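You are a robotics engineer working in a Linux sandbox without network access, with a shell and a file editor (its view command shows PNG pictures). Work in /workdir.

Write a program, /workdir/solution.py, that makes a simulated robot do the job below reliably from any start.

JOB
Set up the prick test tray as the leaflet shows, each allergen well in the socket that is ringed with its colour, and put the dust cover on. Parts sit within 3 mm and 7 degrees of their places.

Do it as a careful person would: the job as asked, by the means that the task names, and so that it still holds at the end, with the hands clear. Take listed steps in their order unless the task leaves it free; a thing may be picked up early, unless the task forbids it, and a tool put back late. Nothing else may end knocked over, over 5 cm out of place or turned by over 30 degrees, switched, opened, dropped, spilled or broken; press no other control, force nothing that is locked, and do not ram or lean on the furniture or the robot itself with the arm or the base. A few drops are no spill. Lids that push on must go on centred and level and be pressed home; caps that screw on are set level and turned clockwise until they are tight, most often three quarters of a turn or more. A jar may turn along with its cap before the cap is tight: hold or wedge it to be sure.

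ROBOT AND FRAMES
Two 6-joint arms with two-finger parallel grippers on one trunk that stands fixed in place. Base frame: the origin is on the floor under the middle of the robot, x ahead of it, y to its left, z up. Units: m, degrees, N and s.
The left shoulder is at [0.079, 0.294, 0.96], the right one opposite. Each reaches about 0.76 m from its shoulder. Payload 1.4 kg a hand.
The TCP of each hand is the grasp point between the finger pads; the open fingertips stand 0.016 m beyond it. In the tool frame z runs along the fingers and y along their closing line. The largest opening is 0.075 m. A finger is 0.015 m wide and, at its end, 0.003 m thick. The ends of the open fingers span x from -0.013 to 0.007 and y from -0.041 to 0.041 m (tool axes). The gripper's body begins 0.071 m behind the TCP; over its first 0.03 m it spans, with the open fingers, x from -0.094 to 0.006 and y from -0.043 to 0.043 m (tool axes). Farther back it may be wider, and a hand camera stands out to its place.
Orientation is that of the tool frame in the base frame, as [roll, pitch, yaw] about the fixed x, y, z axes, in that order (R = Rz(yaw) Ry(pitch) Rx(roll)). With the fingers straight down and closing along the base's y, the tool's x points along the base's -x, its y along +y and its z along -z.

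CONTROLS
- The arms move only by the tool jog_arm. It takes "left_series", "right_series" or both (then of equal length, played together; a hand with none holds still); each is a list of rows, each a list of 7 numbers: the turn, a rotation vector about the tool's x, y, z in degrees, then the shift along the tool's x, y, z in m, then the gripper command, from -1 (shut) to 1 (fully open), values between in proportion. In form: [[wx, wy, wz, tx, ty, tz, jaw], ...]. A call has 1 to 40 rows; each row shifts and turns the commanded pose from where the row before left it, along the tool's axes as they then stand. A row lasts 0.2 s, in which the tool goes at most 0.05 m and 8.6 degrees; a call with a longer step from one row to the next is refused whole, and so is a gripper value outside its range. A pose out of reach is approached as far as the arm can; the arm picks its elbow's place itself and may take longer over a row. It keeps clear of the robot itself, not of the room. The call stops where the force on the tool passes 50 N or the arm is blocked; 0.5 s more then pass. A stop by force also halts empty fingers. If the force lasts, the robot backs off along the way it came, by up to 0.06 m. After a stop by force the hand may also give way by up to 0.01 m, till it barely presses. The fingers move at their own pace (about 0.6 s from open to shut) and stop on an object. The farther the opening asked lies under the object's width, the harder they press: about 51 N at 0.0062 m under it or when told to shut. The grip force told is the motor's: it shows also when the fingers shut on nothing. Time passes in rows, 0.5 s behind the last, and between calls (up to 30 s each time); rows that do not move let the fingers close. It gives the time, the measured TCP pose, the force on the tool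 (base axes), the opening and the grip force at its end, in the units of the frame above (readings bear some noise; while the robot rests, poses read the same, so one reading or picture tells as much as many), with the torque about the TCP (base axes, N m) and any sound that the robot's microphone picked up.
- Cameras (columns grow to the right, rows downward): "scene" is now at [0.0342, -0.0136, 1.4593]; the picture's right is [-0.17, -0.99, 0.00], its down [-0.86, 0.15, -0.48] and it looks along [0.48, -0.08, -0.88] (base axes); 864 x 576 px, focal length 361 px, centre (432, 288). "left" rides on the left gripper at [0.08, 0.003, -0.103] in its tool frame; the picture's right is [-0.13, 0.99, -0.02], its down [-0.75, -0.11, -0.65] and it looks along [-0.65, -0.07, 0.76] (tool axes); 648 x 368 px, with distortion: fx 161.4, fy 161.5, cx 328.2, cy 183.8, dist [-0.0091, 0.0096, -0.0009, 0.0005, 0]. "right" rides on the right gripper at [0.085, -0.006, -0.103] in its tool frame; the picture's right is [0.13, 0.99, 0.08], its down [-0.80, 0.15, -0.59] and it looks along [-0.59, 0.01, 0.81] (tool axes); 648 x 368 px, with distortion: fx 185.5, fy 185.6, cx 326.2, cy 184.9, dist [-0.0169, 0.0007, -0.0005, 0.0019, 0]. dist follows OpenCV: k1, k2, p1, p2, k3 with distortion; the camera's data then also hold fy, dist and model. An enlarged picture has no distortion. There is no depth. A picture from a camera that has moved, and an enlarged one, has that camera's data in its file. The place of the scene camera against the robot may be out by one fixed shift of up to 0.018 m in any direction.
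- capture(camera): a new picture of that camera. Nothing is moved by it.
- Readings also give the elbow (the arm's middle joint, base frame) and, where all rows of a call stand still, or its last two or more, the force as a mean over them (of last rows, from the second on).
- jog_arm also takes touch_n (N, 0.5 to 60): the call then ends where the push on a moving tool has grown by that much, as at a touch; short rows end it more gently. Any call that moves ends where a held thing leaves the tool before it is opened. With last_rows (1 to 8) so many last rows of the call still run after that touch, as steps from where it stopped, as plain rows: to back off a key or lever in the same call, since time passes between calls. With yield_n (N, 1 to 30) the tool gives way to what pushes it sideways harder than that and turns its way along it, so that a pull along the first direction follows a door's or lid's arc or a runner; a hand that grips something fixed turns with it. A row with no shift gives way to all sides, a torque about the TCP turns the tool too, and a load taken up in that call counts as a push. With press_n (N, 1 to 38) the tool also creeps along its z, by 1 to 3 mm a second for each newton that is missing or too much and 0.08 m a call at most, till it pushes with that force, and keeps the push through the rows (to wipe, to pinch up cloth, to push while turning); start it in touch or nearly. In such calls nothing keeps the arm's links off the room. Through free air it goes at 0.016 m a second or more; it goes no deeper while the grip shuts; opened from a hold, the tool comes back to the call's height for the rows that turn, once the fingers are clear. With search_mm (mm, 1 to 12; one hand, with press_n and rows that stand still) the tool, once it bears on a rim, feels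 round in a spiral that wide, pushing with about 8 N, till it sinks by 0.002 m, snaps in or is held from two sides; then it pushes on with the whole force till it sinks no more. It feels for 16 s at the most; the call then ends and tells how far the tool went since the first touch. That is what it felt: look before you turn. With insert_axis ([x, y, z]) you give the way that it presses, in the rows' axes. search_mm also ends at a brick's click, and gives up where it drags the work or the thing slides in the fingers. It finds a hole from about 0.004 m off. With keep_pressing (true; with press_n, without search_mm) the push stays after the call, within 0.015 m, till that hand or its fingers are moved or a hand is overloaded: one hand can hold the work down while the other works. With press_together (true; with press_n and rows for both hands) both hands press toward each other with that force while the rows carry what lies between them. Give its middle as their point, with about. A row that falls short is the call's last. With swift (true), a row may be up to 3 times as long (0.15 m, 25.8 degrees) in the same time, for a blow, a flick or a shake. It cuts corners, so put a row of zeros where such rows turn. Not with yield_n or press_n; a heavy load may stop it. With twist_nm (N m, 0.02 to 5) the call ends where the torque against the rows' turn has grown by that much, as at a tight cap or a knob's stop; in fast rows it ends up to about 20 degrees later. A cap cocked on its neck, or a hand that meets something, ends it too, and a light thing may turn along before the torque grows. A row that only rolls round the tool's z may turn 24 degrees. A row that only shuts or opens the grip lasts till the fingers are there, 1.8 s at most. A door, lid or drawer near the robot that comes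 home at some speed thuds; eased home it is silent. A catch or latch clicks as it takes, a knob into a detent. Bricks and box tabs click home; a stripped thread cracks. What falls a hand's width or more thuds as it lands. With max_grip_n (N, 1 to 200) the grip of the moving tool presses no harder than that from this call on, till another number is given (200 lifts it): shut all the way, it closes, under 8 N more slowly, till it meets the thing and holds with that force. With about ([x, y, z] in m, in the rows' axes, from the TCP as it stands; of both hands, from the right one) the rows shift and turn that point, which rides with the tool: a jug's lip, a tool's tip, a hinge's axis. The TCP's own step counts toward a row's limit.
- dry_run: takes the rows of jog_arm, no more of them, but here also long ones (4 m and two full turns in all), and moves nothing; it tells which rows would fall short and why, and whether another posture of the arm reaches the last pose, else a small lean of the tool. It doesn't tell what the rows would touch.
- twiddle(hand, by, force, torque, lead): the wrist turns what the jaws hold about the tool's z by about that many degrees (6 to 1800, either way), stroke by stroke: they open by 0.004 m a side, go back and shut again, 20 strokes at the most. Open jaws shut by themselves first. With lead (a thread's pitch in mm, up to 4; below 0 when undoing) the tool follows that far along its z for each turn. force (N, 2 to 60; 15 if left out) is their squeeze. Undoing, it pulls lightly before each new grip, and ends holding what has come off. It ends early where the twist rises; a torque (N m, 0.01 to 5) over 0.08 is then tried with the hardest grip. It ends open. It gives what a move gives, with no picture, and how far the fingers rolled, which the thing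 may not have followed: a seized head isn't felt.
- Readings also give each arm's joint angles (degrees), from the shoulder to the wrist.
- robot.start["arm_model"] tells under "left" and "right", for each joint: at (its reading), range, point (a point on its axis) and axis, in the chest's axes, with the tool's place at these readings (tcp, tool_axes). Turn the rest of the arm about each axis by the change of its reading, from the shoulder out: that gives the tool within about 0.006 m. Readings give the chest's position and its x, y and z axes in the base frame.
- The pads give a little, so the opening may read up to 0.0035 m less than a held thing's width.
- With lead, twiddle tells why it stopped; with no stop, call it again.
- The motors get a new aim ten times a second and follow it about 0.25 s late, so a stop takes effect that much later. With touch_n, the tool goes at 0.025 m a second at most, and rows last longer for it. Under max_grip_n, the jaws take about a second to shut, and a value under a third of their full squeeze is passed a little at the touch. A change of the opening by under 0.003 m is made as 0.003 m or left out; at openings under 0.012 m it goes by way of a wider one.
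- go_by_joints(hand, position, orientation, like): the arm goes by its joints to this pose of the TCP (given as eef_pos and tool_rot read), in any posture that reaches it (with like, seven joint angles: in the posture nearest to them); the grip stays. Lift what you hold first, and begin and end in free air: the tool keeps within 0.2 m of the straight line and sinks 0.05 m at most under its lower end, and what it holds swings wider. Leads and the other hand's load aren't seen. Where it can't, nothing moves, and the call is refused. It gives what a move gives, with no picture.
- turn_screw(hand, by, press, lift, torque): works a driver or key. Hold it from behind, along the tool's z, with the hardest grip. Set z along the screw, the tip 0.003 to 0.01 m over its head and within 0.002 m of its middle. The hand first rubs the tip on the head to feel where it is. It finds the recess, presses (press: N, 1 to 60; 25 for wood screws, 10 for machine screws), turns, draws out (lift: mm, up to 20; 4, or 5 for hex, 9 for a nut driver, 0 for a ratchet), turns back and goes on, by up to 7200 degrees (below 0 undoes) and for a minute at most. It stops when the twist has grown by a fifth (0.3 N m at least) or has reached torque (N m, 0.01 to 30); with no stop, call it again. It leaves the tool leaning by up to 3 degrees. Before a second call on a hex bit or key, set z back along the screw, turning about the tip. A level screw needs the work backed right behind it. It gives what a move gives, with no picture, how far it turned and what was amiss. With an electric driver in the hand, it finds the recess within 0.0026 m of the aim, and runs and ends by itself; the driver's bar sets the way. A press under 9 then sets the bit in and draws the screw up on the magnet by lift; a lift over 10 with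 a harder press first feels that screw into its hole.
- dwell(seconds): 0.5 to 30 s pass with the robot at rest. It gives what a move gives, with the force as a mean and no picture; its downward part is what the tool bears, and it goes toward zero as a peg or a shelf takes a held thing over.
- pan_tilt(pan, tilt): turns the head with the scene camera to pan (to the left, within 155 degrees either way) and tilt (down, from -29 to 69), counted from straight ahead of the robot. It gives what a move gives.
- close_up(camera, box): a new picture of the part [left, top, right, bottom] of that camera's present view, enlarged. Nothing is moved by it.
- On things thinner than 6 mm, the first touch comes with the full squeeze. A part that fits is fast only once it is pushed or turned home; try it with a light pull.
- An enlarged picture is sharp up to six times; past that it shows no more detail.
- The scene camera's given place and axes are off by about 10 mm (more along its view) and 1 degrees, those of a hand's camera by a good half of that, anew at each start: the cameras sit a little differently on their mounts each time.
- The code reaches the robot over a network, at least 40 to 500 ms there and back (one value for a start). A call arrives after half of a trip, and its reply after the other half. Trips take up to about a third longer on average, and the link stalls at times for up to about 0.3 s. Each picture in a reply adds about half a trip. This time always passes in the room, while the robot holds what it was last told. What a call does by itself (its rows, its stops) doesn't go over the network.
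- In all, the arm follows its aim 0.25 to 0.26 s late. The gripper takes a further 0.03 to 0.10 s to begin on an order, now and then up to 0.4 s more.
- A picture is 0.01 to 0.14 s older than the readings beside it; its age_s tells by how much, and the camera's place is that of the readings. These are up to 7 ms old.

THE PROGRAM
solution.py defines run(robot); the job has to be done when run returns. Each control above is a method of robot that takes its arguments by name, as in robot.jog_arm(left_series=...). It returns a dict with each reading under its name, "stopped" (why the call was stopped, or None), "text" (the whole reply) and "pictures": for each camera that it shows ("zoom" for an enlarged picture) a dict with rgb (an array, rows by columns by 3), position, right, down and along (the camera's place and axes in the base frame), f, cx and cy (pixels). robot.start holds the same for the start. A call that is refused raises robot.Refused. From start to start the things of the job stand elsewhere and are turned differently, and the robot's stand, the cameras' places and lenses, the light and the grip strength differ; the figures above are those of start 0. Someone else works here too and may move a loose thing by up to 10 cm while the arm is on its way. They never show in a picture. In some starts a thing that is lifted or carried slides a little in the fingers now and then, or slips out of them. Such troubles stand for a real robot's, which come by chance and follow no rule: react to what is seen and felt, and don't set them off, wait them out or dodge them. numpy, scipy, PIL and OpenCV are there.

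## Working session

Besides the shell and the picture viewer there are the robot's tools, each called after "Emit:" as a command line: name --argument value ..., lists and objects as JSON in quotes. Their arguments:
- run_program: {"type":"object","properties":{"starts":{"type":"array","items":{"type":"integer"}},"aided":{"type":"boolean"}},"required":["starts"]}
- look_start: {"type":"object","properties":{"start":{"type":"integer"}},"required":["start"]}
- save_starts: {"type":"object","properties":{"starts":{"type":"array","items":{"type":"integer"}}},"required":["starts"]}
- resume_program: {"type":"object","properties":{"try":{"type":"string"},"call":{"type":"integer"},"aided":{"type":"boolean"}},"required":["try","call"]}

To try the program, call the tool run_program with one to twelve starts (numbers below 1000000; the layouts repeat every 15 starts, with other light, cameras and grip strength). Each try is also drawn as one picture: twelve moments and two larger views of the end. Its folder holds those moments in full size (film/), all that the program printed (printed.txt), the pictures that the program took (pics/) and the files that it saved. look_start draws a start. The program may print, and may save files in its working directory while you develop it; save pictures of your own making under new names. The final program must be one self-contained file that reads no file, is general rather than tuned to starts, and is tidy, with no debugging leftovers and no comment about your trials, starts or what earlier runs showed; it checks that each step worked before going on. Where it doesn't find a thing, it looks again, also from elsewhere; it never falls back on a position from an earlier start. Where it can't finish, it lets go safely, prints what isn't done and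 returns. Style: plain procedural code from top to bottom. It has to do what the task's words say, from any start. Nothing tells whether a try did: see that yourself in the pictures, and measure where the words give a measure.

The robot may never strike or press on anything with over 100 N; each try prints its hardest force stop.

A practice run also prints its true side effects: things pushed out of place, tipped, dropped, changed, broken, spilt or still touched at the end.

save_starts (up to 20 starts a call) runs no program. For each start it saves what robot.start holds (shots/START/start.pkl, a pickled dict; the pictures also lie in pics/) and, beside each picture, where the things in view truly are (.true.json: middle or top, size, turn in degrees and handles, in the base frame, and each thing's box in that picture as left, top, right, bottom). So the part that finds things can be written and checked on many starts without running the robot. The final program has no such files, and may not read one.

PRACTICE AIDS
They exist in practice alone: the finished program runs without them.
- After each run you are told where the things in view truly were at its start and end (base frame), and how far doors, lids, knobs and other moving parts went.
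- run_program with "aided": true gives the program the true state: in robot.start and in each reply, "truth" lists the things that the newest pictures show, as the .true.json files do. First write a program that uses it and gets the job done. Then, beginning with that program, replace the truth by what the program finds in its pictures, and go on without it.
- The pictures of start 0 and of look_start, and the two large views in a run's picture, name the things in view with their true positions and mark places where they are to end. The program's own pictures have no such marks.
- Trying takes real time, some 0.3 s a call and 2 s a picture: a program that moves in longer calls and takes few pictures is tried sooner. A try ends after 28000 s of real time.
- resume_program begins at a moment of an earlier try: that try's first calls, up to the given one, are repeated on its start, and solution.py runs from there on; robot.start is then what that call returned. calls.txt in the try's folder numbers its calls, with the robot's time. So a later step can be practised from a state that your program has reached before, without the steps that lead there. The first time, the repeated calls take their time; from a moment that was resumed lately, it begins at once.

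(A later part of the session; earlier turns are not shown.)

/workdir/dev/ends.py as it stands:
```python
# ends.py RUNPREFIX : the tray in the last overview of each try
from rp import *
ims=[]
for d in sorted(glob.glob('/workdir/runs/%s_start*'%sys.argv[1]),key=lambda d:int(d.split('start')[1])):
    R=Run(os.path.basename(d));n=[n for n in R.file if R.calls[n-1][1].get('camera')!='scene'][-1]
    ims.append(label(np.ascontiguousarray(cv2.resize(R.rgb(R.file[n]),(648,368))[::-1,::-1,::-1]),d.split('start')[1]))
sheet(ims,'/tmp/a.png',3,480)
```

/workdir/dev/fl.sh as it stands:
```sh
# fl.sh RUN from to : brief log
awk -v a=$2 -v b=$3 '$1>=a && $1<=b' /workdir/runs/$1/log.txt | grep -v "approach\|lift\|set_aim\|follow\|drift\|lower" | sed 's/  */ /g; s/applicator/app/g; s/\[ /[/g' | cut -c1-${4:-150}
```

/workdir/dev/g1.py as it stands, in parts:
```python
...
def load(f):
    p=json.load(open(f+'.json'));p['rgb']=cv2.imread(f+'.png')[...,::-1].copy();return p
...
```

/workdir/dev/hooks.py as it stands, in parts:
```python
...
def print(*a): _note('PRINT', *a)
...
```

Emit:
run_program --starts '[100,101,105,106,109,110,111,115,107,114]'

```text
start 100: the program ran to its end; ended at 955 s after 471 calls; force stops 0; side effects: none; picture: runs/026_start100/film.png
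truly, at the start (base frame, m): allergen well middle [0.506, 0.017, 0.769], turned 60.0 degrees; allergen well middle [0.435, 0.217, 0.769], turned -93.0 degrees; allergen well middle [0.486, 0.191, 0.769], turned -101.0 degrees; allergen well middle [0.267, 0.263, 0.753], turned 3.0 degrees; allergen well middle [0.382, 0.13, 0.769], turned -49.0 degrees; allergen well middle [0.281, 0.181, 0.769], turned -111.0 degrees; allergen well middle [0.194, 0.008, 0.761], turned -102.0 degrees; allergen well middle [0.377, 0.226, 0.769], turned -37.0 degrees; allergen well middle [0.446, 0.149, 0.769], turned 100.0 degrees; allergen well middle [0.217, 0.218, 0.769], turned 105.0 degrees; guide plate middle [0.303, -0.028, 0.776], turned 97.0 degrees; twin applicator middle [0.317, -0.179, 0.778], turned -174.0 degrees; twin applicator middle [0.352, -0.175, 0.778], turned -174.0 degrees; twin applicator middle [0.386, -0.172, 0.778], turned 3.0 degrees; twin applicator middle [0.421, -0.168, 0.778], turned -174.0 degrees; twin applicator middle [0.456, -0.164, 0.778], turned -174.0 degrees
truly, at the end (base frame, m): allergen well middle [0.44, 0.055, 0.775], turned -24.0 degrees; allergen well middle [0.444, 0.021, 0.775], turned -177.0 degrees; allergen well middle [0.447, -0.014, 0.775], turned 115.0 degrees; allergen well middle [0.451, -0.049, 0.775], turned 49.0 degrees; allergen well middle [0.455, -0.084, 0.775], turned -72.0 degrees; allergen well middle [0.401, 0.051, 0.775], turned -111.0 degrees; allergen well middle [0.405, 0.016, 0.775], turned -174.0 degrees; allergen well middle [0.409, -0.018, 0.775], turned -25.0 degrees; allergen well middle [0.413, -0.053, 0.775], turned 16.0 degrees; allergen well middle [0.416, -0.088, 0.775], turned 70.0 degrees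; guide plate middle [0.428, -0.016, 0.793], turned 96.0 degrees; twin applicator middle [0.425, 0.019, 0.796], turned -83.0 degrees; twin applicator middle [0.432, -0.051, 0.796], turned -85.0 degrees; twin applicator middle [0.436, -0.086, 0.796], turned 98.0 degrees; twin applicator middle [0.428, -0.015, 0.796], turned -83.0 degrees; twin applicator middle [0.419, 0.052, 0.796], turned -84.0 degrees
['applicator: it slid in the fingers', 'applicator: it slid in the fingers', 'The tray is set up and covered.'] calls 471 real 1532 cpu 91 MB 256

start 101: the program ran to its end; ended at 1690 s after 639 calls; force stops 1, the hardest at 50 N; side effects: none; picture: runs/026_start101/film.png
truly, at the start (base frame, m): allergen well middle [0.59, 0.077, 0.771], turned -84.0 degrees; allergen well middle [0.283, -0.17, 0.763], turned -155.0 degrees; allergen well middle [0.658, -0.012, 0.771], turned -14.0 degrees; allergen well middle [0.446, 0.227, 0.763], turned 101.0 degrees; allergen well middle [0.446, 0.1, 0.771], turned -120.0 degrees; allergen well middle [0.611, 0.039, 0.771], turned 171.0 degrees; allergen well middle [0.397, 0.242, 0.763], turned -12.0 degrees; allergen well middle [0.493, 0.219, 0.763], turned -124.0 degrees; allergen well middle [0.604, 0.149, 0.771], turned -48.0 degrees; allergen well middle [0.301, -0.054, 0.754], turned -93.0 degrees; guide plate middle [0.417, -0.063, 0.778], turned -108.0 degrees; twin applicator middle [0.378, -0.216, 0.78], turned 166.0 degrees; twin applicator middle [0.412, -0.225, 0.78], turned 166.0 degrees; twin applicator middle [0.447, -0.234, 0.78], turned 166.0 degrees; twin applicator middle [0.481, -0.242, 0.78], turned 166.0 degrees; twin applicator middle [0.515, -0.251, 0.78],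 turned 166.0 degrees
truly, at the end (base frame, m): allergen well middle [0.58, -0.038, 0.777], turned -27.0 degrees; allergen well middle [0.571, -0.072, 0.777], turned -60.0 degrees; allergen well middle [0.562, -0.106, 0.777], turned 84.0 degrees; allergen well middle [0.553, -0.14, 0.777], turned 166.0 degrees; allergen well middle [0.545, -0.174, 0.777], turned -86.0 degrees; allergen well middle [0.542, -0.028, 0.777], turned 126.0 degrees; allergen well middle [0.533, -0.062, 0.777], turned -72.0 degrees; allergen well middle [0.524, -0.096, 0.777], turned 153.0 degrees; allergen well middle [0.506, -0.165, 0.777], turned -21.0 degrees; guide plate middle [0.544, -0.101, 0.796], turned -105.0 degrees; twin applicator middle [0.552, -0.067, 0.798], turned -104.0 degrees; twin applicator middle [0.525, -0.17, 0.798], turned -105.0 degrees; twin applicator middle [0.543, -0.101, 0.798], turned -103.0 degrees; twin applicator middle [0.534, -0.134, 0.798], turned -105.0 degrees; twin applicator middle [0.562, -0.034, 0.798], turned -105.0 degrees; dust cover middle [0.544, -0.101, 0.808], turned -104.0 degrees
['red well: it does not lie as it was seen', 'purple well: it does not lie as it was seen', 'purple well: it does not lie as it was seen', 'The tray is set up and covered.'] calls 639 real 1949 cpu 201 MB 289

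start 105: the program ran to its end; ended at 961 s after 471 calls; force stops 2, the hardest at 50 N; side effects: none; picture: runs/026_start105/film.png
truly, at the start (base frame, m): allergen well middle [0.539, 0.105, 0.762], turned -69.0 degrees; allergen well middle [0.306, -0.134, 0.754], turned -170.0 degrees; allergen well middle [0.282, 0.036, 0.754], turned -37.0 degrees; allergen well middle [0.432, 0.141, 0.762], turned -104.0 degrees; allergen well middle [0.495, 0.148, 0.762], turned 77.0 degrees; allergen well middle [0.573, 0.273, 0.745], turned -175.0 degrees; allergen well middle [0.364, 0.172, 0.762], turned -63.0 degrees; allergen well middle [0.594, 0.163, 0.762], turned -143.0 degrees; allergen well middle [0.439, 0.195, 0.762], turned 36.0 degrees; allergen well middle [0.491, 0.208, 0.762], turned -84.0 degrees; guide plate middle [0.395, -0.052, 0.768], turned -93.0 degrees; twin applicator middle [0.422, -0.202, 0.771], turned -172.0 degrees; twin applicator middle [0.456, -0.197, 0.771], turned -172.0 degrees; twin applicator middle [0.489, -0.192, 0.771], turned -172.0 degrees; twin applicator middle [0.523, -0.188, 0.771], turned -172.0 degrees; twin applicator middle [0.557, -0.183, 0.771], turned -172.0 degrees
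truly, at the end (base frame, m): allergen well middle [0.535, 0.031, 0.767], turned -152.0 degrees; allergen well middle [0.539, -0.003, 0.767], turned -61.0 degrees; allergen well middle [0.545, -0.037, 0.767], turned -49.0 degrees; allergen well middle [0.549, -0.071, 0.767], turned -91.0 degrees; allergen well middle [0.554, -0.104, 0.767], turned -148.0 degrees; allergen well middle [0.498, 0.026, 0.767], turned 144.0 degrees; allergen well middle [0.502, -0.008, 0.767], turned -39.0 degrees; allergen well middle [0.507, -0.042, 0.767], turned 134.0 degrees; allergen well middle [0.511, -0.076, 0.767], turned -36.0 degrees; allergen well middle [0.516, -0.11, 0.767], turned -178.0 degrees; guide plate middle [0.525, -0.039, 0.785], turned -82.0 degrees; twin applicator middle [0.518, 0.03, 0.788], turned 98.0 degrees; twin applicator middle [0.536, -0.108, 0.788], turned -82.0 degrees; twin applicator middle [0.526, -0.04, 0.788], turned -82.0 degrees; twin applicator middle [0.521, -0.006, 0.788], turned -82.0 degrees; twin applicator middle [0.53, -0.074, 0.788], turned -82.0 degrees
['The tray is set up and covered.'] calls 471 real 1198 cpu 100 MB 264

start 106: the program ran to its end; ended at 1197 s after 542 calls; force stops 0; side effects: none; picture: runs/026_start106/film.png
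truly, at the start (base frame, m): allergen well middle [0.308, 0.118, 0.764], turned -82.0 degrees; allergen well middle [0.623, 0.307, 0.747], turned 176.0 degrees; allergen well middle [0.606, 0.175, 0.764], turned -117.0 degrees; allergen well middle [0.291, 0.02, 0.756], turned 126.0 degrees; allergen well middle [0.55, 0.168, 0.764], turned 7.0 degrees; allergen well middle [0.287, 0.212, 0.756], turned -9.0 degrees; allergen well middle [0.504, 0.163, 0.764], turned 171.0 degrees; allergen well middle [0.599, 0.122, 0.763], turned -111.0 degrees; allergen well middle [0.491, 0.224, 0.764], turned 100.0 degrees; allergen well middle [0.619, -0.006, 0.763], turned 112.0 degrees; guide plate middle [0.366, -0.004, 0.77], turned 99.0 degrees; twin applicator middle [0.39, -0.152, 0.773], turned -3.0 degrees; twin applicator middle [0.426, -0.152, 0.773], turned -179.0 degrees; twin applicator middle [0.461, -0.153, 0.773], turned 179.0 degrees; twin applicator middle [0.497, -0.154, 0.773], turned 179.0 degrees; twin applicator middle [0.532, -0.154, 0.773], turned 179.0 degrees
truly, at the end (base frame, m): allergen well middle [0.545, 0.07, 0.769], turned -59.0 degrees; allergen well middle [0.544, -0.001, 0.769], turned -121.0 degrees; allergen well middle [0.543, -0.037, 0.769], turned 126.0 degrees; allergen well middle [0.543, -0.072, 0.769], turned 67.0 degrees; allergen well middle [0.506, 0.071, 0.769], turned -151.0 degrees; allergen well middle [0.505, 0.035, 0.769], turned 179.0 degrees; allergen well middle [0.504, 0.0, 0.769], turned -99.0 degrees; allergen well middle [0.503, -0.036, 0.769], turned -20.0 degrees; allergen well middle [0.503, -0.071, 0.769], turned -118.0 degrees; guide plate middle [0.523, -0.001, 0.788], turned 89.0 degrees; twin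 applicator middle [0.526, 0.071, 0.791], turned -89.0 degrees; twin applicator middle [0.524, -0.073, 0.791], turned -90.0 degrees; twin applicator middle [0.524, -0.035, 0.791], turned -91.0 degrees; twin applicator middle [0.524, 0.0, 0.791], turned -91.0 degrees; twin applicator middle [0.526, 0.036, 0.791], turned -91.0 degrees; dust cover middle [0.525, -0.002, 0.801], turned 89.0 degrees
['green well: it slid in the fingers', 'black well: it slipped out of the fingers', 'blue well: it does not lie as it was seen', 'The tray is set up and covered.'] calls 542 real 1473 cpu 146 MB 264

start 109: the program ran to its end; ended at 1460 s after 588 calls; force stops 0; side effects: none; picture: runs/026_start109/film.png
truly, at the start (base frame, m): allergen well middle [0.491, 0.201, 0.769], turned 140.0 degrees; allergen well middle [0.328, 0.184, 0.769], turned 102.0 degrees; allergen well middle [0.307, 0.216, 0.769], turned -96.0 degrees; allergen well middle [0.306, 0.159, 0.769], turned -2.0 degrees; allergen well middle [0.561, 0.08, 0.769], turned -12.0 degrees; allergen well middle [0.228, 0.202, 0.753], turned 102.0 degrees; allergen well middle [0.535, 0.207, 0.769], turned 111.0 degrees; allergen well middle [0.24, 0.256, 0.761], turned 116.0 degrees; allergen well middle [0.443, 0.248, 0.769], turned 16.0 degrees; allergen well middle [0.538, 0.279, 0.769], turned -32.0 degrees; guide plate middle [0.372, -0.019, 0.775], turned 87.0 degrees; twin applicator middle [0.394, -0.154, 0.777], turned -171.0 degrees; twin applicator middle [0.427, -0.149, 0.777], turned -171.0 degrees; twin applicator middle [0.459, -0.144, 0.777], turned 9.0 degrees; twin applicator middle [0.492, -0.139, 0.777], turned -171.0 degrees; twin applicator middle [0.525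, -0.134, 0.777], turned -171.0 degrees
truly, at the end (base frame, m): allergen well middle [0.503, 0.074, 0.774], turned 61.0 degrees; allergen well middle [0.508, 0.041, 0.774], turned -18.0 degrees; allergen well middle [0.513, 0.008, 0.774], turned -121.0 degrees; allergen well middle [0.518, -0.025, 0.774], turned 25.0 degrees; allergen well middle [0.523, -0.057, 0.774], turned -82.0 degrees; allergen well middle [0.466, 0.069, 0.774], turned -91.0 degrees; allergen well middle [0.471, 0.035, 0.774], turned 40.0 degrees; allergen well middle [0.476, 0.003, 0.774], turned 79.0 degrees; allergen well middle [0.482, -0.03, 0.774], turned -84.0 degrees; allergen well middle [0.487, -0.063, 0.774], turned -105.0 degrees; guide plate middle [0.495, 0.005, 0.792], turned 99.0 degrees; twin applicator middle [0.504, -0.061, 0.794], turned -81.0 degrees; twin applicator middle [0.501, -0.028, 0.794], turned -81.0 degrees; twin applicator middle [0.489, 0.037, 0.794], turned 100.0 degrees; twin applicator middle [0.485, 0.072, 0.794], turned -82.0 degrees; twin applicator middle [0.494, 0.005, 0.794], turned -81.0 degrees
['plate: it slipped out of the fingers', 'applicator: it slid in the fingers', 'The tray is set up and covered.'] calls 588 real 1851 cpu 110 MB 263

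start 110: the program ran to its end; ended at 1335 s after 559 calls; force stops 0; side effects: none; picture: runs/026_start110/film.png
truly, at the start (base frame, m): allergen well middle [0.239, 0.11, 0.774], turned -67.0 degrees; allergen well middle [0.41, 0.119, 0.774], turned -9.0 degrees; allergen well middle [0.574, -0.018, 0.758], turned 96.0 degrees; allergen well middle [0.559, 0.225, 0.758], turned -76.0 degrees; allergen well middle [0.543, -0.094, 0.774], turned 36.0 degrees; allergen well middle [0.253, 0.251, 0.766], turned -126.0 degrees; allergen well middle [0.232, -0.034, 0.766], turned -95.0 degrees; allergen well middle [0.217, 0.052, 0.766], turned -76.0 degrees; allergen well middle [0.316, 0.08, 0.774], turned -136.0 degrees; allergen well middle [0.468, 0.27, 0.766], turned 83.0 degrees; guide plate middle [0.337, -0.051, 0.78], turned 96.0 degrees; twin applicator middle [0.35, -0.186, 0.782], turned -175.0 degrees; twin applicator middle [0.383, -0.183, 0.782], turned -175.0 degrees; twin applicator middle [0.416, -0.18, 0.782], turned -175.0 degrees; twin applicator middle [0.449, -0.177, 0.782], turned 2.0 degrees; twin applicator middle [0.482, -0.174, 0.782], turned -175.0 degrees
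truly, at the end (base frame, m): allergen well middle [0.471, 0.036, 0.779], turned -64.0 degrees; allergen well middle [0.474, 0.003, 0.779], turned 86.0 degrees; allergen well middle [0.481, -0.064, 0.779], turned -134.0 degrees; allergen well middle [0.483, -0.097, 0.779], turned 122.0 degrees; allergen well middle [0.434, 0.033, 0.779], turned -127.0 degrees; allergen well middle [0.437, -0.001, 0.779], turned -130.0 degrees; allergen well middle [0.44, -0.034, 0.779], turned 74.0 degrees; allergen well middle [0.443, -0.067, 0.779], turned 173.0 degrees; allergen well middle [0.446, -0.1, 0.779], turned -23.0 degrees; guide plate middle [0.459, -0.032, 0.797], turned 95.0 degrees; twin applicator middle [0.463, -0.098, 0.799], turned -86.0 degrees; twin applicator middle [0.462, -0.067, 0.799], turned -84.0 degrees; twin applicator middle [0.455, 0.002, 0.799], turned -84.0 degrees; twin applicator middle [0.457, -0.034, 0.799], turned 95.0 degrees; twin applicator middle [0.452, 0.035, 0.799], turned -85.0 degrees; dust cover middle [0.459, -0.032, 0.809], turned -85.0 degrees
['yellow well: the hand was stopped: out of reach', 'yellow well: it does not lie as it was seen', 'yellow well: the hand was stopped: out of reach', 'The tray is set up and covered.'] calls 559 real 1531 cpu 140 MB 258

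start 111: the program ran to its end; ended at 1052 s after 475 calls; force stops 0; side effects: none; picture: runs/026_start111/film.png
truly, at the start (base frame, m): allergen well middle [0.402, 0.167, 0.76], turned 8.0 degrees; allergen well middle [0.554, 0.154, 0.76], turned 51.0 degrees; allergen well middle [0.613, 0.302, 0.744], turned 174.0 degrees; allergen well middle [0.466, 0.269, 0.76], turned 119.0 degrees; allergen well middle [0.473, 0.305, 0.752], turned -13.0 degrees; allergen well middle [0.331, 0.164, 0.76], turned 0.0 degrees; allergen well middle [0.546, 0.311, 0.752], turned 44.0 degrees; allergen well middle [0.554, 0.246, 0.76], turned 70.0 degrees; allergen well middle [0.61, 0.019, 0.76], turned -128.0 degrees; allergen well middle [0.494, 0.151, 0.76], turned -120.0 degrees; guide plate middle [0.389, 0.045, 0.766], turned 91.0 degrees; twin applicator middle [0.388, -0.115, 0.769], turned 176.0 degrees; twin applicator middle [0.422, -0.117, 0.769], turned 176.0 degrees; twin applicator middle [0.455, -0.12, 0.769], turned 176.0 degrees; twin applicator middle [0.489, -0.122, 0.769], turned 176.0 degrees; twin applicator middle [0.522, -0.125, 0.769], turned 176.0 degrees
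truly, at the end (base frame, m): allergen well middle [0.545, 0.086, 0.765], turned 10.0 degrees; allergen well middle [0.542, 0.052, 0.765], turned 123.0 degrees; allergen well middle [0.538, -0.015, 0.765], turned 58.0 degrees; allergen well middle [0.508, 0.088, 0.765], turned -22.0 degrees; allergen well middle [0.505, 0.055, 0.765], turned 103.0 degrees; allergen well middle [0.503, 0.021, 0.765], turned 129.0 degrees; allergen well middle [0.5, -0.012, 0.765], turned -84.0 degrees; allergen well middle [0.498, -0.045, 0.765], turned -108.0 degrees; guide plate middle [0.522, 0.02, 0.783], turned 86.0 degrees; twin applicator middle [0.522, 0.054, 0.785], turned 86.0 degrees; twin applicator middle [0.519, -0.015, 0.785], turned -93.0 degrees; twin applicator middle [0.525, 0.087, 0.785], turned 86.0 degrees; twin applicator middle [0.52, 0.021, 0.785], turned -94.0 degrees; twin applicator middle [0.517, -0.048, 0.785], turned -94.0 degrees; dust cover middle [0.522, 0.02, 0.795], turned -94.0 degrees; safety grille middle [0.43, -0.413, 0.813], turned -89.0 degrees
['green well: the hand was stopped: out of reach', 'green well: it found no way there; nothing moved', 'The tray is set up and covered.'] calls 475 real 1284 cpu 101 MB 249

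start 115: the program ran to its end; ended at 1091 s after 482 calls; force stops 0; side effects: none; picture: runs/026_start115/film.png
truly, at the start (base frame, m): allergen well middle [0.506, 0.017, 0.769], turned 60.0 degrees; allergen well middle [0.435, 0.217, 0.769], turned -93.0 degrees; allergen well middle [0.486, 0.191, 0.769], turned -101.0 degrees; allergen well middle [0.266, 0.264, 0.753], turned 4.0 degrees; allergen well middle [0.382, 0.13, 0.769], turned -49.0 degrees; allergen well middle [0.281, 0.181, 0.769], turned -111.0 degrees; allergen well middle [0.194, 0.008, 0.761], turned -102.0 degrees; allergen well middle [0.377, 0.226, 0.769], turned -37.0 degrees; allergen well middle [0.446, 0.149, 0.769], turned 100.0 degrees; allergen well middle [0.217, 0.218, 0.769], turned 105.0 degrees; guide plate middle [0.303, -0.028, 0.776], turned 97.0 degrees; twin applicator middle [0.317, -0.179, 0.778], turned -174.0 degrees; twin applicator middle [0.352, -0.175, 0.778], turned -174.0 degrees; twin applicator middle [0.387, -0.171, 0.778], turned 3.0 degrees; twin applicator middle [0.421, -0.168, 0.778], turned -174.0 degrees; twin applicator middle [0.456, -0.164, 0.778], turned -174.0 degrees
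truly, at the end (base frame, m): allergen well middle [0.44, 0.055, 0.775], turned -24.0 degrees; allergen well middle [0.444, 0.021, 0.775], turned -154.0 degrees; allergen well middle [0.448, -0.015, 0.775], turned 104.0 degrees; allergen well middle [0.452, -0.049, 0.775], turned 117.0 degrees; allergen well middle [0.455, -0.083, 0.775], turned -50.0 degrees; allergen well middle [0.402, 0.051, 0.775], turned -88.0 degrees; allergen well middle [0.406, 0.016, 0.775], turned 149.0 degrees; allergen well middle [0.409, -0.019, 0.775], turned -34.0 degrees; allergen well middle [0.413, -0.053, 0.775], turned 6.0 degrees; allergen well middle [0.417, -0.088, 0.775], turned -51.0 degrees; guide plate middle [0.429, -0.016, 0.793], turned 96.0 degrees; twin applicator middle [0.424, 0.017, 0.796], turned -83.0 degrees; twin applicator middle [0.429, -0.018, 0.796], turned -84.0 degrees; twin applicator middle [0.421, 0.053, 0.796], turned 97.0 degrees; twin applicator middle [0.435, -0.086, 0.796], turned -84.0 degrees; twin applicator middle [0.433, -0.052, 0.796], turned -85.0 degrees
['cover: it slipped out of the fingers', 'The tray is set up and covered.'] calls 482 real 1456 cpu 104 MB 261

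start 107: the program ran to its end; ended at 824 s after 426 calls; force stops 0; side effects: none; picture: runs/026_start107/film.png
truly, at the start (base frame, m): allergen well middle [0.26, 0.299, 0.765], turned 144.0 degrees; allergen well middle [0.368, 0.259, 0.773], turned -112.0 degrees; allergen well middle [0.49, 0.202, 0.773], turned 15.0 degrees; allergen well middle [0.564, 0.076, 0.773], turned 172.0 degrees; allergen well middle [0.425, 0.262, 0.773], turned 37.0 degrees; allergen well middle [0.543, 0.175, 0.773], turned 13.0 degrees; allergen well middle [0.269, -0.073, 0.773], turned -18.0 degrees; allergen well middle [0.533, 0.258, 0.773], turned 173.0 degrees; allergen well middle [0.3, 0.287, 0.773], turned -138.0 degrees; allergen well middle [0.343, 0.138, 0.773], turned 25.0 degrees; guide plate middle [0.352, 0.01, 0.78], turned 91.0 degrees; twin applicator middle [0.347, -0.145, 0.782], turned 177.0 degrees; twin applicator middle [0.382, -0.147, 0.782], turned 177.0 degrees; twin applicator middle [0.418, -0.149, 0.782], turned 177.0 degrees; twin applicator middle [0.453, -0.15, 0.782], turned -1.0 degrees; twin applicator middle [0.489, -0.152, 0.782], turned 177.0 degrees
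truly, at the end (base frame, m): allergen well middle [0.507, 0.072, 0.779], turned 134.0 degrees; allergen well middle [0.506, 0.036, 0.779], turned 153.0 degrees; allergen well middle [0.504, 0.0, 0.779], turned -92.0 degrees; allergen well middle [0.502, -0.035, 0.779], turned 173.0 degrees; allergen well middle [0.501, -0.07, 0.779], turned -24.0 degrees; allergen well middle [0.468, 0.073, 0.779], turned -48.0 degrees; allergen well middle [0.467, 0.038, 0.779], turned -20.0 degrees; allergen well middle [0.464, 0.002, 0.779], turned -152.0 degrees; allergen well middle [0.463, -0.033, 0.779], turned 110.0 degrees; allergen well middle [0.461, -0.068, 0.779], turned 12.0 degrees; guide plate middle [0.484, 0.002, 0.798], turned 88.0 degrees; twin applicator middle [0.488, 0.074, 0.8], turned 86.0 degrees; twin applicator middle [0.486, 0.037, 0.8], turned -92.0 degrees; twin applicator middle [0.483, -0.034, 0.8], turned -92.0 degrees; twin applicator middle [0.48, -0.07, 0.8], turned 88.0 degrees; twin applicator middle [0.484, 0.0, 0.8], turned -92.0 degrees
['The tray is set up and covered.'] calls 426 real 1000 cpu 68 MB 256

start 114: the program ran to its end; ended at 1059 s after 468 calls; force stops 0; side effects: none; picture: runs/026_start114/film.png
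truly, at the start (base frame, m): allergen well middle [0.539, 0.08, 0.765], turned -172.0 degrees; allergen well middle [0.654, 0.157, 0.765], turned -44.0 degrees; allergen well middle [0.326, 0.174, 0.757], turned 53.0 degrees; allergen well middle [0.347, 0.13, 0.765], turned -90.0 degrees; allergen well middle [0.428, 0.04, 0.765], turned 116.0 degrees; allergen well middle [0.613, 0.029, 0.765], turned 26.0 degrees; allergen well middle [0.424, 0.101, 0.765], turned -16.0 degrees; allergen well middle [0.586, 0.048, 0.765], turned 156.0 degrees; allergen well middle [0.352, -0.06, 0.765], turned -79.0 degrees; allergen well middle [0.395, 0.149, 0.765], turned 34.0 degrees; guide plate middle [0.416, -0.124, 0.772], turned -79.0 degrees; twin applicator middle [0.441, -0.257, 0.774], turned -179.0 degrees; twin applicator middle [0.475, -0.256, 0.774], turned -179.0 degrees; twin applicator middle [0.51, -0.255, 0.774], turned -179.0 degrees; twin applicator middle [0.545, -0.255, 0.774], turned -179.0 degrees; twin applicator middle [0.58, -0.254, 0.774], turned -179.0 degrees
truly, at the end (base frame, m): allergen well middle [0.583, -0.034, 0.771], turned -149.0 degrees; allergen well middle [0.583, -0.069, 0.771], turned -45.0 degrees; allergen well middle [0.585, -0.103, 0.771], turned -24.0 degrees; allergen well middle [0.585, -0.139, 0.771], turned -65.0 degrees; allergen well middle [0.586, -0.173, 0.771], turned 116.0 degrees; allergen well middle [0.544, -0.035, 0.771], turned -1.0 degrees; allergen well middle [0.544, -0.07, 0.771], turned -26.0 degrees; allergen well middle [0.546, -0.104, 0.771], turned 178.0 degrees; allergen well middle [0.546, -0.139, 0.771], turned -57.0 degrees; allergen well middle [0.547, -0.174, 0.771], turned 94.0 degrees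; guide plate middle [0.565, -0.104, 0.789], turned -89.0 degrees; twin applicator middle [0.568, -0.174, 0.792], turned -88.0 degrees; twin applicator middle [0.565, -0.07, 0.792], turned -89.0 degrees; twin applicator middle [0.565, -0.034, 0.792], turned 91.0 degrees; twin applicator middle [0.566, -0.104, 0.792], turned -88.0 degrees; twin applicator middle [0.565, -0.139, 0.792], turned -90.0 degrees
['The tray is set up and covered.'] calls 468 real 1247 cpu 79 MB 256
```

```bash
cd /workdir/dev; cp -r ../src src_026; python3 ends.py 026; for s in 101 105 110 111; do echo == $s; grep "SOUND\|PRINT\|STOP\|REFUSED" ../runs/026_start$s/log.txt | cut -c1-230; done
```

```text
== 101
  62 PRINT red well: it does not lie as it was seen
 191 STOP stopped in row 5 (right hand): the force on the tool passed its limit at 50 N (the readings are from after the stop); the commanded pose is now the me
 375 PRINT purple well: it does not lie as it was seen
 401 PRINT purple well: it does not lie as it was seen
 639 PRINT The tray is set up and covered.
== 105
 131 STOP stopped in row 5 (right hand): the force on the tool passed its limit at 50 N (the readings are from after the stop); the commanded pose is now the me
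 272 STOP stopped in row 5 (left hand): the force on the tool passed its limit at 50 N (the readings are from after the stop); the commanded pose is now the mea
 471 PRINT The tray is set up and covered.
== 110
 287 SOUND right hand out of reach, approached as far as the arm can: row 9 (row 9: the arm would meet the robot's body; short by 0.004 m and 0.0 degrees)
 287 PRINT yellow well: the hand was stopped: out of reach
 298 PRINT yellow well: it does not lie as it was seen
 313 SOUND right hand out of reach, approached as far as the arm can: row 8 (row 8: the arm would meet the robot's body; short by 0.005 m and 0.0 degrees)
 313 PRINT yellow well: the hand was stopped: out of reach
 559 PRINT The tray is set up and covered.
== 111
 134 SOUND left hand out of reach, approached as far as the arm can: row 4 (row 4: the arm would meet the robot's body; short by 0.009 m and 1.0 degrees)
 134 PRINT green well: the hand was stopped: out of reach
 135 REFUSED go_by_joints it found no way there; nothing moved
 135 PRINT green well: it found no way there; nothing moved
 475 PRINT The tray is set up and covered.
```

View /tmp/a.png

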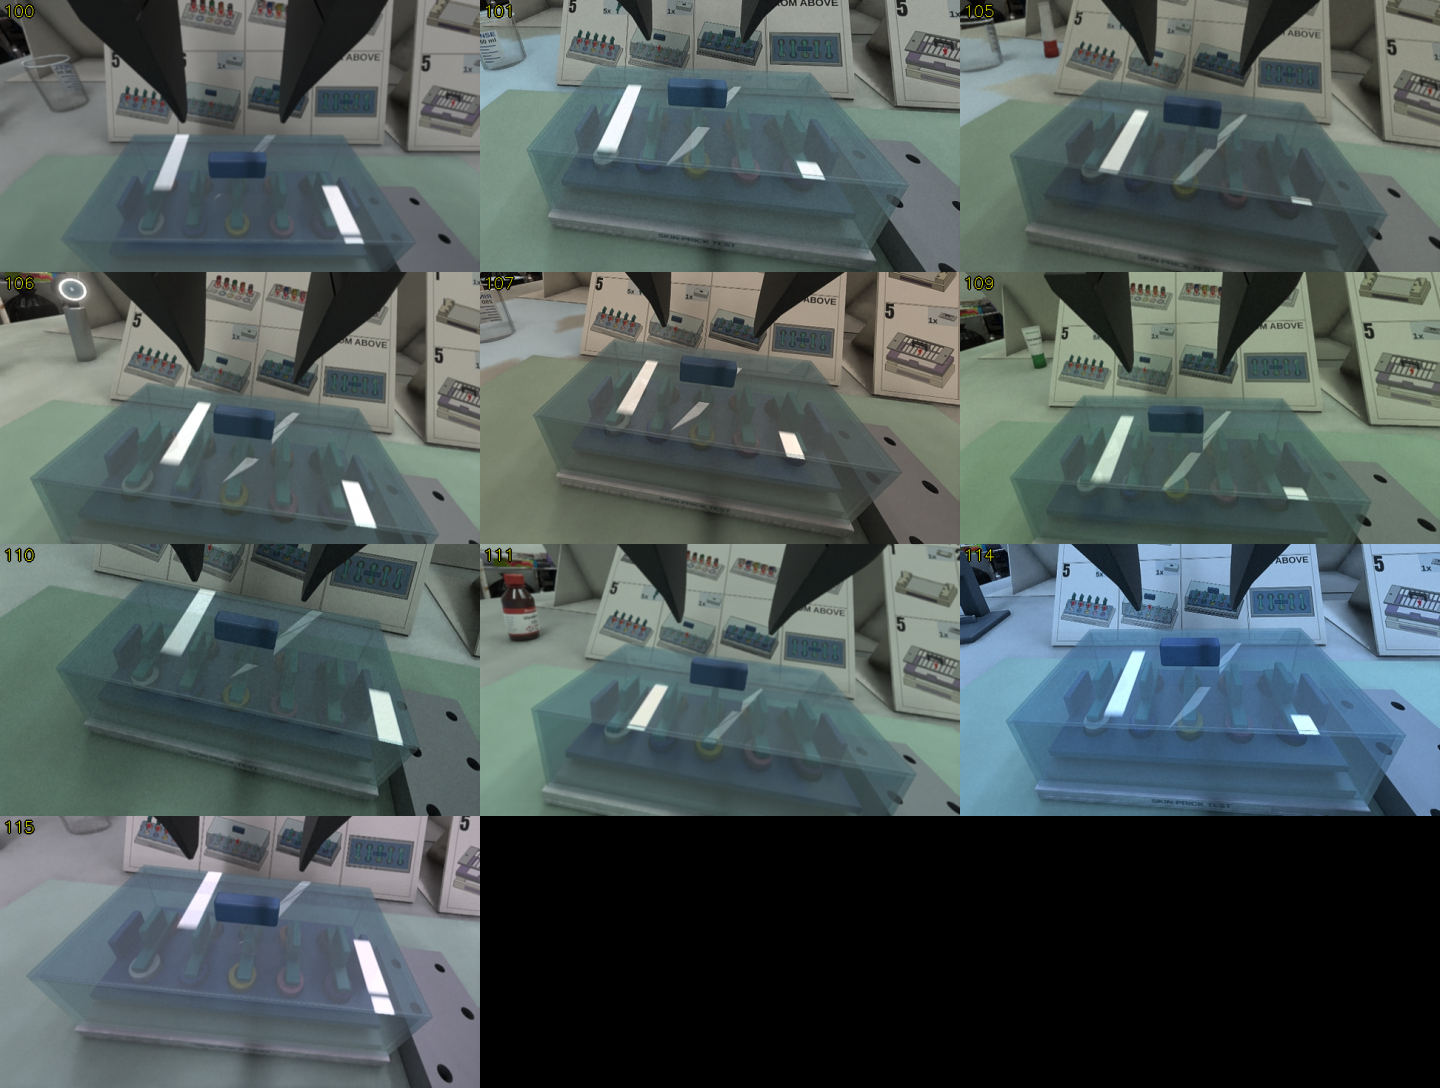

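```bash
cd /workdir/dev; cat > q.py <<'E'
import pickle,glob,re,collections
C=collections.Counter()
for d in sorted(glob.glob('/workdir/runs/02[3456]_start*')):
    L=pickle.load(open(d+'/log.pkl','rb'));t=0
    for i,(n,k,r) in enumerate(L['calls']):
        if r and 'press_n' in k:
            s=re.sub(r'[-\d.]+','#',str(r['stopped']))[:110].replace('left','X').replace('right','X');C[s]+=1
            if 'passed its limit' in s:
                sd='left' if 'left_series' in k else 'right'
                p=[c[2] for c in L['calls'][:i] if c[2] and 'clock' in c[2]][-1]
                print(d[-12:],i+1,round(r['clock']-p['clock'],1),p[sd+'_eef_pos'],r[sd+'_eef_pos'],p[sd+'_force'],r[sd+'_force'],r[sd+'_joint angles'])
                last=r['text']
for k,v in C.most_common(): print(v,k)
print(last[:900])
E
python3 q.py; sed -n '/^ 18[6-9]\|^ 19[0-9]/p' ../runs/026_start101/log.txt | cut -c1-170; sed -n '/^ 12[7-9]\|^ 13[0-6]\|^ 26[89]\|^ 27[0-6]/p' ../runs/026_start105/log.txt | cut -c1-170
```

```text
026_start101 191 15.9 [0.5604, -0.1092, 0.8071] [0.5592, -0.1103, 0.7926] [0.1, -1.5, 3.8] [0.7, -0.3, 0.4] [16.3, 59.4, 0.0, 59.3, 44.8, 63.9, -51.5]
026_start105 131 6.8 [0.5471, -0.0677, 0.8004] [0.5454, -0.067, 0.7874] [-2.0, -2.5, 3.9] [1.8, 0.4, -0.6] [22.8, 54.2, 0.0, 71.6, 28.4, 73.3, -29.9]
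026_start105 272 11.7 [0.5157, -0.0942, 0.8207] [0.5149, -0.094, 0.8067] [0.8, 0.9, 3.8] [2.7, -2.4, 0.2] [38.7, 60.6, 0.0, 58.1, 25.1, 77.4, -17.9]
51 stopped in row # (X hand): it sank and bears again, or is held from two sides; the commanded pose is now th
48 stopped in row # (X hand): it sank and bears again, or is held from two sides; the commanded pose is now t
30 None
2 stopped in row # (X hand): the force on the tool passed its limit at # N (the readings are from after the 
1 stopped in row # (X hand): the force on the tool passed its limit at # N (the readings are from after the s
clock: 587.9
left_eef_pos: [0.5149, -0.094, 0.8067]
left_tool_rot: [179.0, 38.1, 118.9]
left_force: [2.7, -2.4, 0.2]
left_mean force: [-3.27, 3.42, 8.02]
left_wrist_torque: [0.04, 0.02, -0.04]
left_finger_gap: 0.0177
left_grip_force: 30.4
left_joint angles: [38.7, 60.6, 0.0, 58.1, 25.1, 77.4, -17.9]
left_elbow: [0.2552, 0.1442, 1.0899]
right_eef_pos: [0.2714, -0.4202, 0.9974]
right_tool_rot: [-179.8, -0.1, 180.0]
right_force: [0.0, 0.4, 0.5]
right_mean force: [0.05, -0.01, -0.01]
right_wrist_torque: [0.04, 0.03, 0.05]
right_finger_gap: 0.0267
right_grip_force: 0.1
right_joint angles: [-25.0, 2.2, 0.0, 98.4, 79.4, 90.3, -25.0]
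right_elbow: [0.0881, -0.313, 1.2241]
left joints allow a turn about the tool's z of: [100.0, -140.0]
the left tool went since the first touch: [-0.0007, 0.0008, -0.0145]
chest position: [0.0001, 0.0, 0.96]
chest axes: [[1.0, 0.0, 0.0], [0.0, 1.0, 0.0], [0.0, 0.0, 1
 186   approach x1 [-0.2 -0.1  1.2  0.1 -0.2  0.1] F [ 3.2  1.1 -0.3]
 187   hold well=0.78 dhold [ 0.1 -0.1 -0.1  0.1 -0.1 -0.1] tray=0.86 drift [1.  1.1 2.3 0.1] miss [-1.7 -0.5 19.   0.  -0.3  0. ]
 188   approach x1 [-0.9  0.2 -0.1  0.1  0.1 -0.1] F [ 3.1  1.1 -0.5]
 189   hold well=0.73 dhold [ 0.1  0.  -0.1  0.   0.  -0. ] tray=0.90 drift [-0.1  0.8  1.1 -0. ] miss [ 0.2  0.4 20.8  0.1  0.   0. ]
 190   lower [ 1.1  0.4  6.1  0.1 -0.3 -0.2] F [ 0.1 -1.5  3.8]
 191 STOP stopped in row 5 (right hand): the force on the tool passed its limit at 50 N (the readings are from after the stop); the commanded pose is now the me
 191   FEEL [ -1.1  -1.1 -14.7   0.4   1.3   0.3] [ 0.7 -0.3  0.4] t 15.90 
 192   hold well=0.76 dhold [-0.3 -0.1 -0.3  0.5 -0.1 -0.3] tray=0.85 drift [ 0.4  0.8  0.2 -0.1] miss [-0.7 -0.4  0.3  0.4  0.4  0.2]
 194   lift [ 0.2  0.6 41.7  0.   0.1  0. ] gap 27.40
 195 tray=0.82 drift [ 1.2  1.1  1.5 -0. ]
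 195   seated tray=0.82 well=0.80 [-0.4 -0.  -0.   0.6 -0.6 -0. ]
 195 == orange left -12/10>36/10 w19 c0.0 stopover t0 8.04 t=559
 127   hold well=0.76 dhold [-0.3  0.1 -0.   0.3  0.4 -0.2] tray=0.78 drift [-1.  -0.4  0.7 -0. ]
 128   approach x1 [-0.1  0.2 -0.3 -0.2  0.  -0. ] F [-1.  -0.3  0.4]
 129   hold well=0.79 dhold [ 0.4  0.1 -0.5 -0.1  0.1  0. ] tray=0.81 drift [-0.7 -1.1  0.4 -0.1] miss [-0.8  0.5 19.4 -0.4  0.1  0. ]
 130   lower [ 0.3  1.5  6.5 -0.3 -0.   0.1] F [-2.  -2.5  3.9]
 131 STOP stopped in row 5 (right hand): the force on the tool passed its limit at 50 N (the readings are from after the stop); the commanded pose is now the me
 131   FEEL [ -1.8   0.6 -13.    0.2  -0.4  -0.7] [ 1.8  0.4 -0.6] t 6.80 
 132   hold well=0.77 dhold [ 0.  -0.1 -0.2  0.  -0.1 -0. ] tray=0.89 drift [-1.4  0.5  1.3  0. ] miss [-0.7  0.4 -0.1 -0.  -0.5 -0.8]
 134   lift [-1.1 -0.3 39.1 -0.3  0.6  0.1] gap 27.60
 135 tray=0.85 drift [-1.3  0.2 -0.1  0.1]
 135   seated tray=0.85 well=0.78 [-0.5  0.3 -0.   0.6 -0.2 -0. ]
 135 == black left -108/10>0/10 w19 c0.0 stopover t0 7.74 t=263
 268   hold well=0.74 dhold [-0.4 -0.  -0.  -0.2  0.3  0.1] tray=0.84 drift [2.9 1.  1.6 0.1]
 269   approach x1 [-0.5  0.2 -1.   0.1  0.2  0. ] F [-0.7  0.4  0.5]
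 270   hold well=0.85 dhold [-0.1 -0.1  0.1  0.1  0.  -0. ] tray=0.85 drift [3.5 1.  1.  0. ] miss [-1.1 -0.1 18.6  0.2  0.4  0.1]
 271   lower [ 0.4 -0.9  6.8 -0.1 -0.1 -0.2] F [0.8 0.9 3.8]
 272 STOP stopped in row 5 (left hand): the force on the tool passed its limit at 50 N (the readings are from after the stop); the commanded pose is now the mea
 272   FEEL [ -0.7   0.1 -13.9  -0.7   1.   -0.1] [ 2.7 -2.4  0.2] t 11.70 
 273   hold well=0.77 dhold [-0.3  0.1 -0.3 -0.3 -0.   0.2] tray=0.83 drift [ 3.2 -0.3  1.6 -0.1] miss [-0.1  0.1  0.  -0.5  0.6 -0.3]
 275   lift [-1.8  0.1 39.8  0.1  0.  -0.2] gap 26.70
 276 tray=0.86 drift [ 3.8 -1.3  3.7 -0.1]
 276   seated tray=0.86 well=0.84 [-0.4 -0.  -0.1 -0.6 -0.3  0. ]
 276 == purple left 11/40>-71/40 w19 c0.8  0.13 t=591
```

```bash
cd /workdir/dev; grep -h -o "passed its limit at [0-9]* N" ../runs/*/log.txt ../runs/*/printed.txt | sort | uniq -c; grep -l "passed its limit" ../runs/*/log.txt ../runs/*/printed.txt; head -45 hooks.py | cut -c1-220; cat > q.py <<'E'
import pickle
L=pickle.load(open('/workdir/runs/026_start105/log.pkl','rb'))
print(L['calls'][130][2]['text'][880:]); print(L['calls'][130][2]['stopped'])
E
python3 q.py
```

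```text
      5 passed its limit at 50 N
../runs/018_start0/log.txt
../runs/026_start101/log.txt
../runs/026_start105/log.txt


# ======== development hooks
import pickle, time, traceback, copy
_L = dict(calls=[], snaps=[], lines=[], n=0)
np.set_printoptions(precision=1, suppress=True, linewidth=220)
def _dump():
    open('log.txt', 'w').write('\n'.join(_L['lines']) + '\n'); pickle.dump(_L, open('log.pkl', 'wb'))
def _note(*a):
    _L['lines'].append('%4d ' % _L['n'] + ' '.join(('%.2f' % x) if isinstance(x, (float, np.floating)) else str(x) for x in a))
def _strip(r):
    r = dict(r); r['pictures'] = {k: {a: b for a, b in p.items() if a != 'rgb'} for k, p in (r.get('pictures') or {}).items()}
    return r
class _Proxy:
    def __init__(s, robot): s._r = robot; s.start = robot.start; s.Refused = robot.Refused
    def __getattr__(s, name):
        def f(**k):
            _L['n'] += 1
            if _L['n'] > _L.get('limit', 850): raise SystemError('call limit')
            try: r = getattr(s._r, name)(**k)
            except s.Refused as e:
                _L['calls'].append((name, k, None)); _note('REFUSED', name, str(e)[:200]); raise
            _L['calls'].append((name, k, _strip(r)))
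            if r.get('stopped') and 'it sank' not in r['stopped']: _note('STOP', str(r['stopped'])[:150])
            for ln in r['text'].split('\n'):
                if any(w in ln.lower() for w in ('sound', 'thud', 'click', 'out of reach')): _note('SOUND', ln[:150])
            return r
        return f
def _o(a, b):
    d = offset(a, b); return np.r_[d[3:] * 1000, np.degrees(d[:3])]
def _tp(T):
    y = T[:3, 1]; psi = heading(y) - 90; f = spin(psi)[:3, 0]
    return '%d/%d' % (wrapped(psi), round(np.degrees(np.arctan2(T[:3, 2] @ f, -T[2, 2]))))
def _nm(p): return (p['colour'] if p['kind'] == 'well' else p['kind'])
def _wrap(name, before=None, after=None, snap=False):
    if name not in globals(): return
    f = globals()[name]
    def g(*a, **k):
        if snap and not _L.get('replay'):
            c = a[0]; keep = {q: c.pop(q) for q in ('robot', 'lenses', 'first_view', 'last_view') if q in c}; b = list(a)
            _L['snaps'].append((_L['n'], name, __import__('zlib').compress(pickle.dumps((b, k)), 1))); c.update(keep)
        ctx = before(*a, **k) if before else None
        t = time.process_time(); r = f(*a, **k); _L['dt'] = time.process_time() - t
        if after:
            try: after(r, ctx, *a, **k)
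.0, 0.0], [0.0, 0.0, 1.0]]
head pan, tilt: [-0.1, 60.0]
stops so far: 1, the hardest at 50 N
stopped in row 5 (right hand): the force on the tool passed its limit at 50 N (the readings are from after the stop); the commanded pose is now the measured one
stopped in row 5 (right hand): the force on the tool passed its limit at 50 N (the readings are from after the stop); the commanded pose is now the measured one
```

```bash
cd /workdir/dev; grep -n "press_n=" src_0*/*.py exp*.py | cut -c1-200; cat > q.py <<'E'
import pickle,glob,re,collections,numpy as np
T=collections.defaultdict(list)
for d in sorted(glob.glob('/workdir/runs/0[12][0-9]_start*')):
    try: L=pickle.load(open(d+'/log.pkl','rb'));L['calls']
    except Exception: continue
    p=None
    for i,(n,k,r) in enumerate(L['calls']):
        if r and 'press_n' in k:
            sd='left' if 'left_series' in k else 'right'
            s='none' if not r['stopped'] else 'force' if 'limit' in r['stopped'] else 'sank'
            if 0.015<r[sd+'_finger_gap']<0.022: T[k['press_n'],k.get('search_mm'),s].append((r['clock']-p['clock'],1000*(r[sd+'_eef_pos'][2]-p[sd+'_eef_pos'][2]),r[sd+'_force'][2],r.get(sd+'_mean force',[0,0,0])[2]))
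        if r and 'clock' in r: p=r
for k,v in sorted(T.items(),key=str):
    v=np.array(v);print(k,len(v),np.percentile(v,[10,50,90],axis=0).T.round(1).tolist())
E
python3 q.py
```

```text
src_016/80_handle.py:98:    drive(cell, arm, [arm["aim"]] * 5, press_n=8, search_mm=4, insert_axis=down.tolist())
src_018/80_handle.py:86:    if not drive(cell, arm, [arm["aim"]] * 5, press_n=8, search_mm=4, insert_axis=down.tolist())["stopped"]:
src_019/80_handle.py:98:    if not drive(cell, arm, [arm["aim"]] * 5, press_n=5, search_mm=4, insert_axis=down.tolist())["stopped"]:
src_021/80_handle.py:99:    if not drive(cell, arm, [arm["aim"]] * 5, press_n=8, search_mm=4, insert_axis=down.tolist())["stopped"]:
src_023/80_handle.py:99:    if not drive(cell, arm, [arm["aim"]] * 5, press_n=8, search_mm=4, insert_axis=down.tolist())["stopped"]:
src_024/80_handle.py:99:    if not drive(cell, arm, [arm["aim"]] * 5, press_n=8, search_mm=4, insert_axis=down.tolist())["stopped"]:
src_025/80_handle.py:99:    if not drive(cell, arm, [arm["aim"]] * 5, press_n=8, search_mm=4, insert_axis=down.tolist())["stopped"]:
src_026/80_handle.py:99:    if not drive(cell, arm, [arm["aim"]] * 5, press_n=8, search_mm=4, insert_axis=down.tolist())["stopped"]:
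(5, 4, 'none') 15 [[16.7, 17.1, 17.6], [-2.5, -1.6, -0.3], [3.2, 5.7, 8.0], [5.7, 6.1, 6.3]]
(5, 4, 'sank') 18 [[3.4, 5.4, 14.7], [-14.3, -13.4, -12.6], [-0.6, -0.2, 0.9], [3.6, 4.8, 5.8]]
(8, 4, 'force') 3 [[7.8, 11.7, 15.1], [-14.4, -14.0, -13.2], [-0.4, 0.2, 0.4], [8.0, 8.0, 8.5]]
(8, 4, 'none') 93 [[16.9, 17.8, 18.6], [-15.8, -3.0, -0.4], [7.0, 9.1, 10.5], [8.1, 8.3, 8.6]]
(8, 4, 'sank') 175 [[3.2, 5.2, 11.1], [-14.0, -13.3, -12.2], [-0.8, -0.1, 0.8], [4.9, 6.7, 8.2]]
```

```bash
cd /workdir/dev; cat > q.py <<'E'
import glob,re,collections
C=collections.Counter()
for d in sorted(glob.glob('/workdir/runs/02[1-6]_start*')):
    seq=None;prev=''
    for l in open(d+'/log.txt'):
        w=l.split()
        if len(w)<2: continue
        if w[1]=='==':
            if seq: C[seq]+=1
            seq='' if w[2] not in('plate','applicator','cover','SETDOWN','PICKUP') and 'stopover' not in l else None
        if seq is None: continue
        if w[1]=='lower' and prev=='lower': seq+='P'
        if w[1]=='FEEL':
            z=float(re.findall(r'-?[\d.]+',l.split('FEEL')[1])[2]);seq+='F' if z<-9 else 'x'
        prev=w[1]
print(C.most_common())
E
python3 q.py; sh fl.sh 026_start101 56 75; echo; sh fl.sh 026_start101 365 450 130 | grep -v "hold\|grip"
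```

```text
[('P', 307), ('F', 143), ('xP', 13), ('xF', 9), ('x', 6), ('Px', 2), ('xxxF', 1), ('xxxP', 1)]
 58 survey 30.64 [('red', '[590. 73. 768.]t0'), ('brow', '[284. -176. 760.]t0'), ('gree', '[658. -17. 768.]t0'), ('oran', '[446. 223. 760.]t0'), ('bla
 58 == red left -47/40>-47/40 w19 c0.8 0.09 t=111
 62 resting well=0.35 None
 62 PRINT red well: it does not lie as it was seen
 67 INSPECT well=0.30 None left [590.1 72.6 767.8] t0 
 75 candidates well 68 12.24

 366 seated tray=0.87 well=0.83 [-0.4 -0.2 -0. 0.7 -0.9 -0. ]
 369 INSPECT well=0.83 [-0.6 1. 0.9 1.5 2.7 -179.7] right [300.8 -58.4 751.9] t90 
 369 == purple left -6/1>45/0 w19 c2.3 stopover t90 7.25 t=1014
 375 resting well=0.76 [-3.4 -1.2 1.7 3.2 -3.2 -179.8]
 375 PRINT purple well: it does not lie as it was seen
 380 INSPECT well=0.79 [-1.7 -1.6 1.3 3.9 5.3 -179.5] left [299.1 -60. 753.2] t88 
 380 == purple right -5/-19>0/57 w19 c2.3 stopover t13 7.76 t=1054
 386 resting well=0.79 [1.2 1.3 -3.2 -3.2 -0.7 -0.5]
 397 == purple right 0/30>47/30 w19 c0.3 0.15 t=1116
 401 resting well=0.78 [-3.3 0.5 1.6 -179.9 0. 0.1]
 401 PRINT purple well: it does not lie as it was seen
 406 INSPECT well=0.78 [-2.5 0.4 0.5 -179.8 -0.4 0.6] right [385.8 70.1 768.2] t179 
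 406 == purple left -83/50>45/-26 w19 c2.3 stopover t104 7.42 t=1134
 412 resting well=0.81 [-1.5 0.2 -0.3 -0.4 -0.4 -1.9]
 424 INSPECT well=0.84 [4.7 7.3 0.8 3.9 1.3 1.2] left [393. 77.1 759.4] t91 
 424 == purple left -133/-32>-72/53 w19 c2.3 stopover t7 7.45 t=1196
 428 resting well=0.83 [-0.4 -0.7 1.9 -2.2 2.2 -0.8]
 437 == purple right -48/30>47/30 w19 c0.3 0.16 t=1243
 443 resting well=0.80 [3.4 3.6 0.6 -0.3 -0.3 0. ]
```

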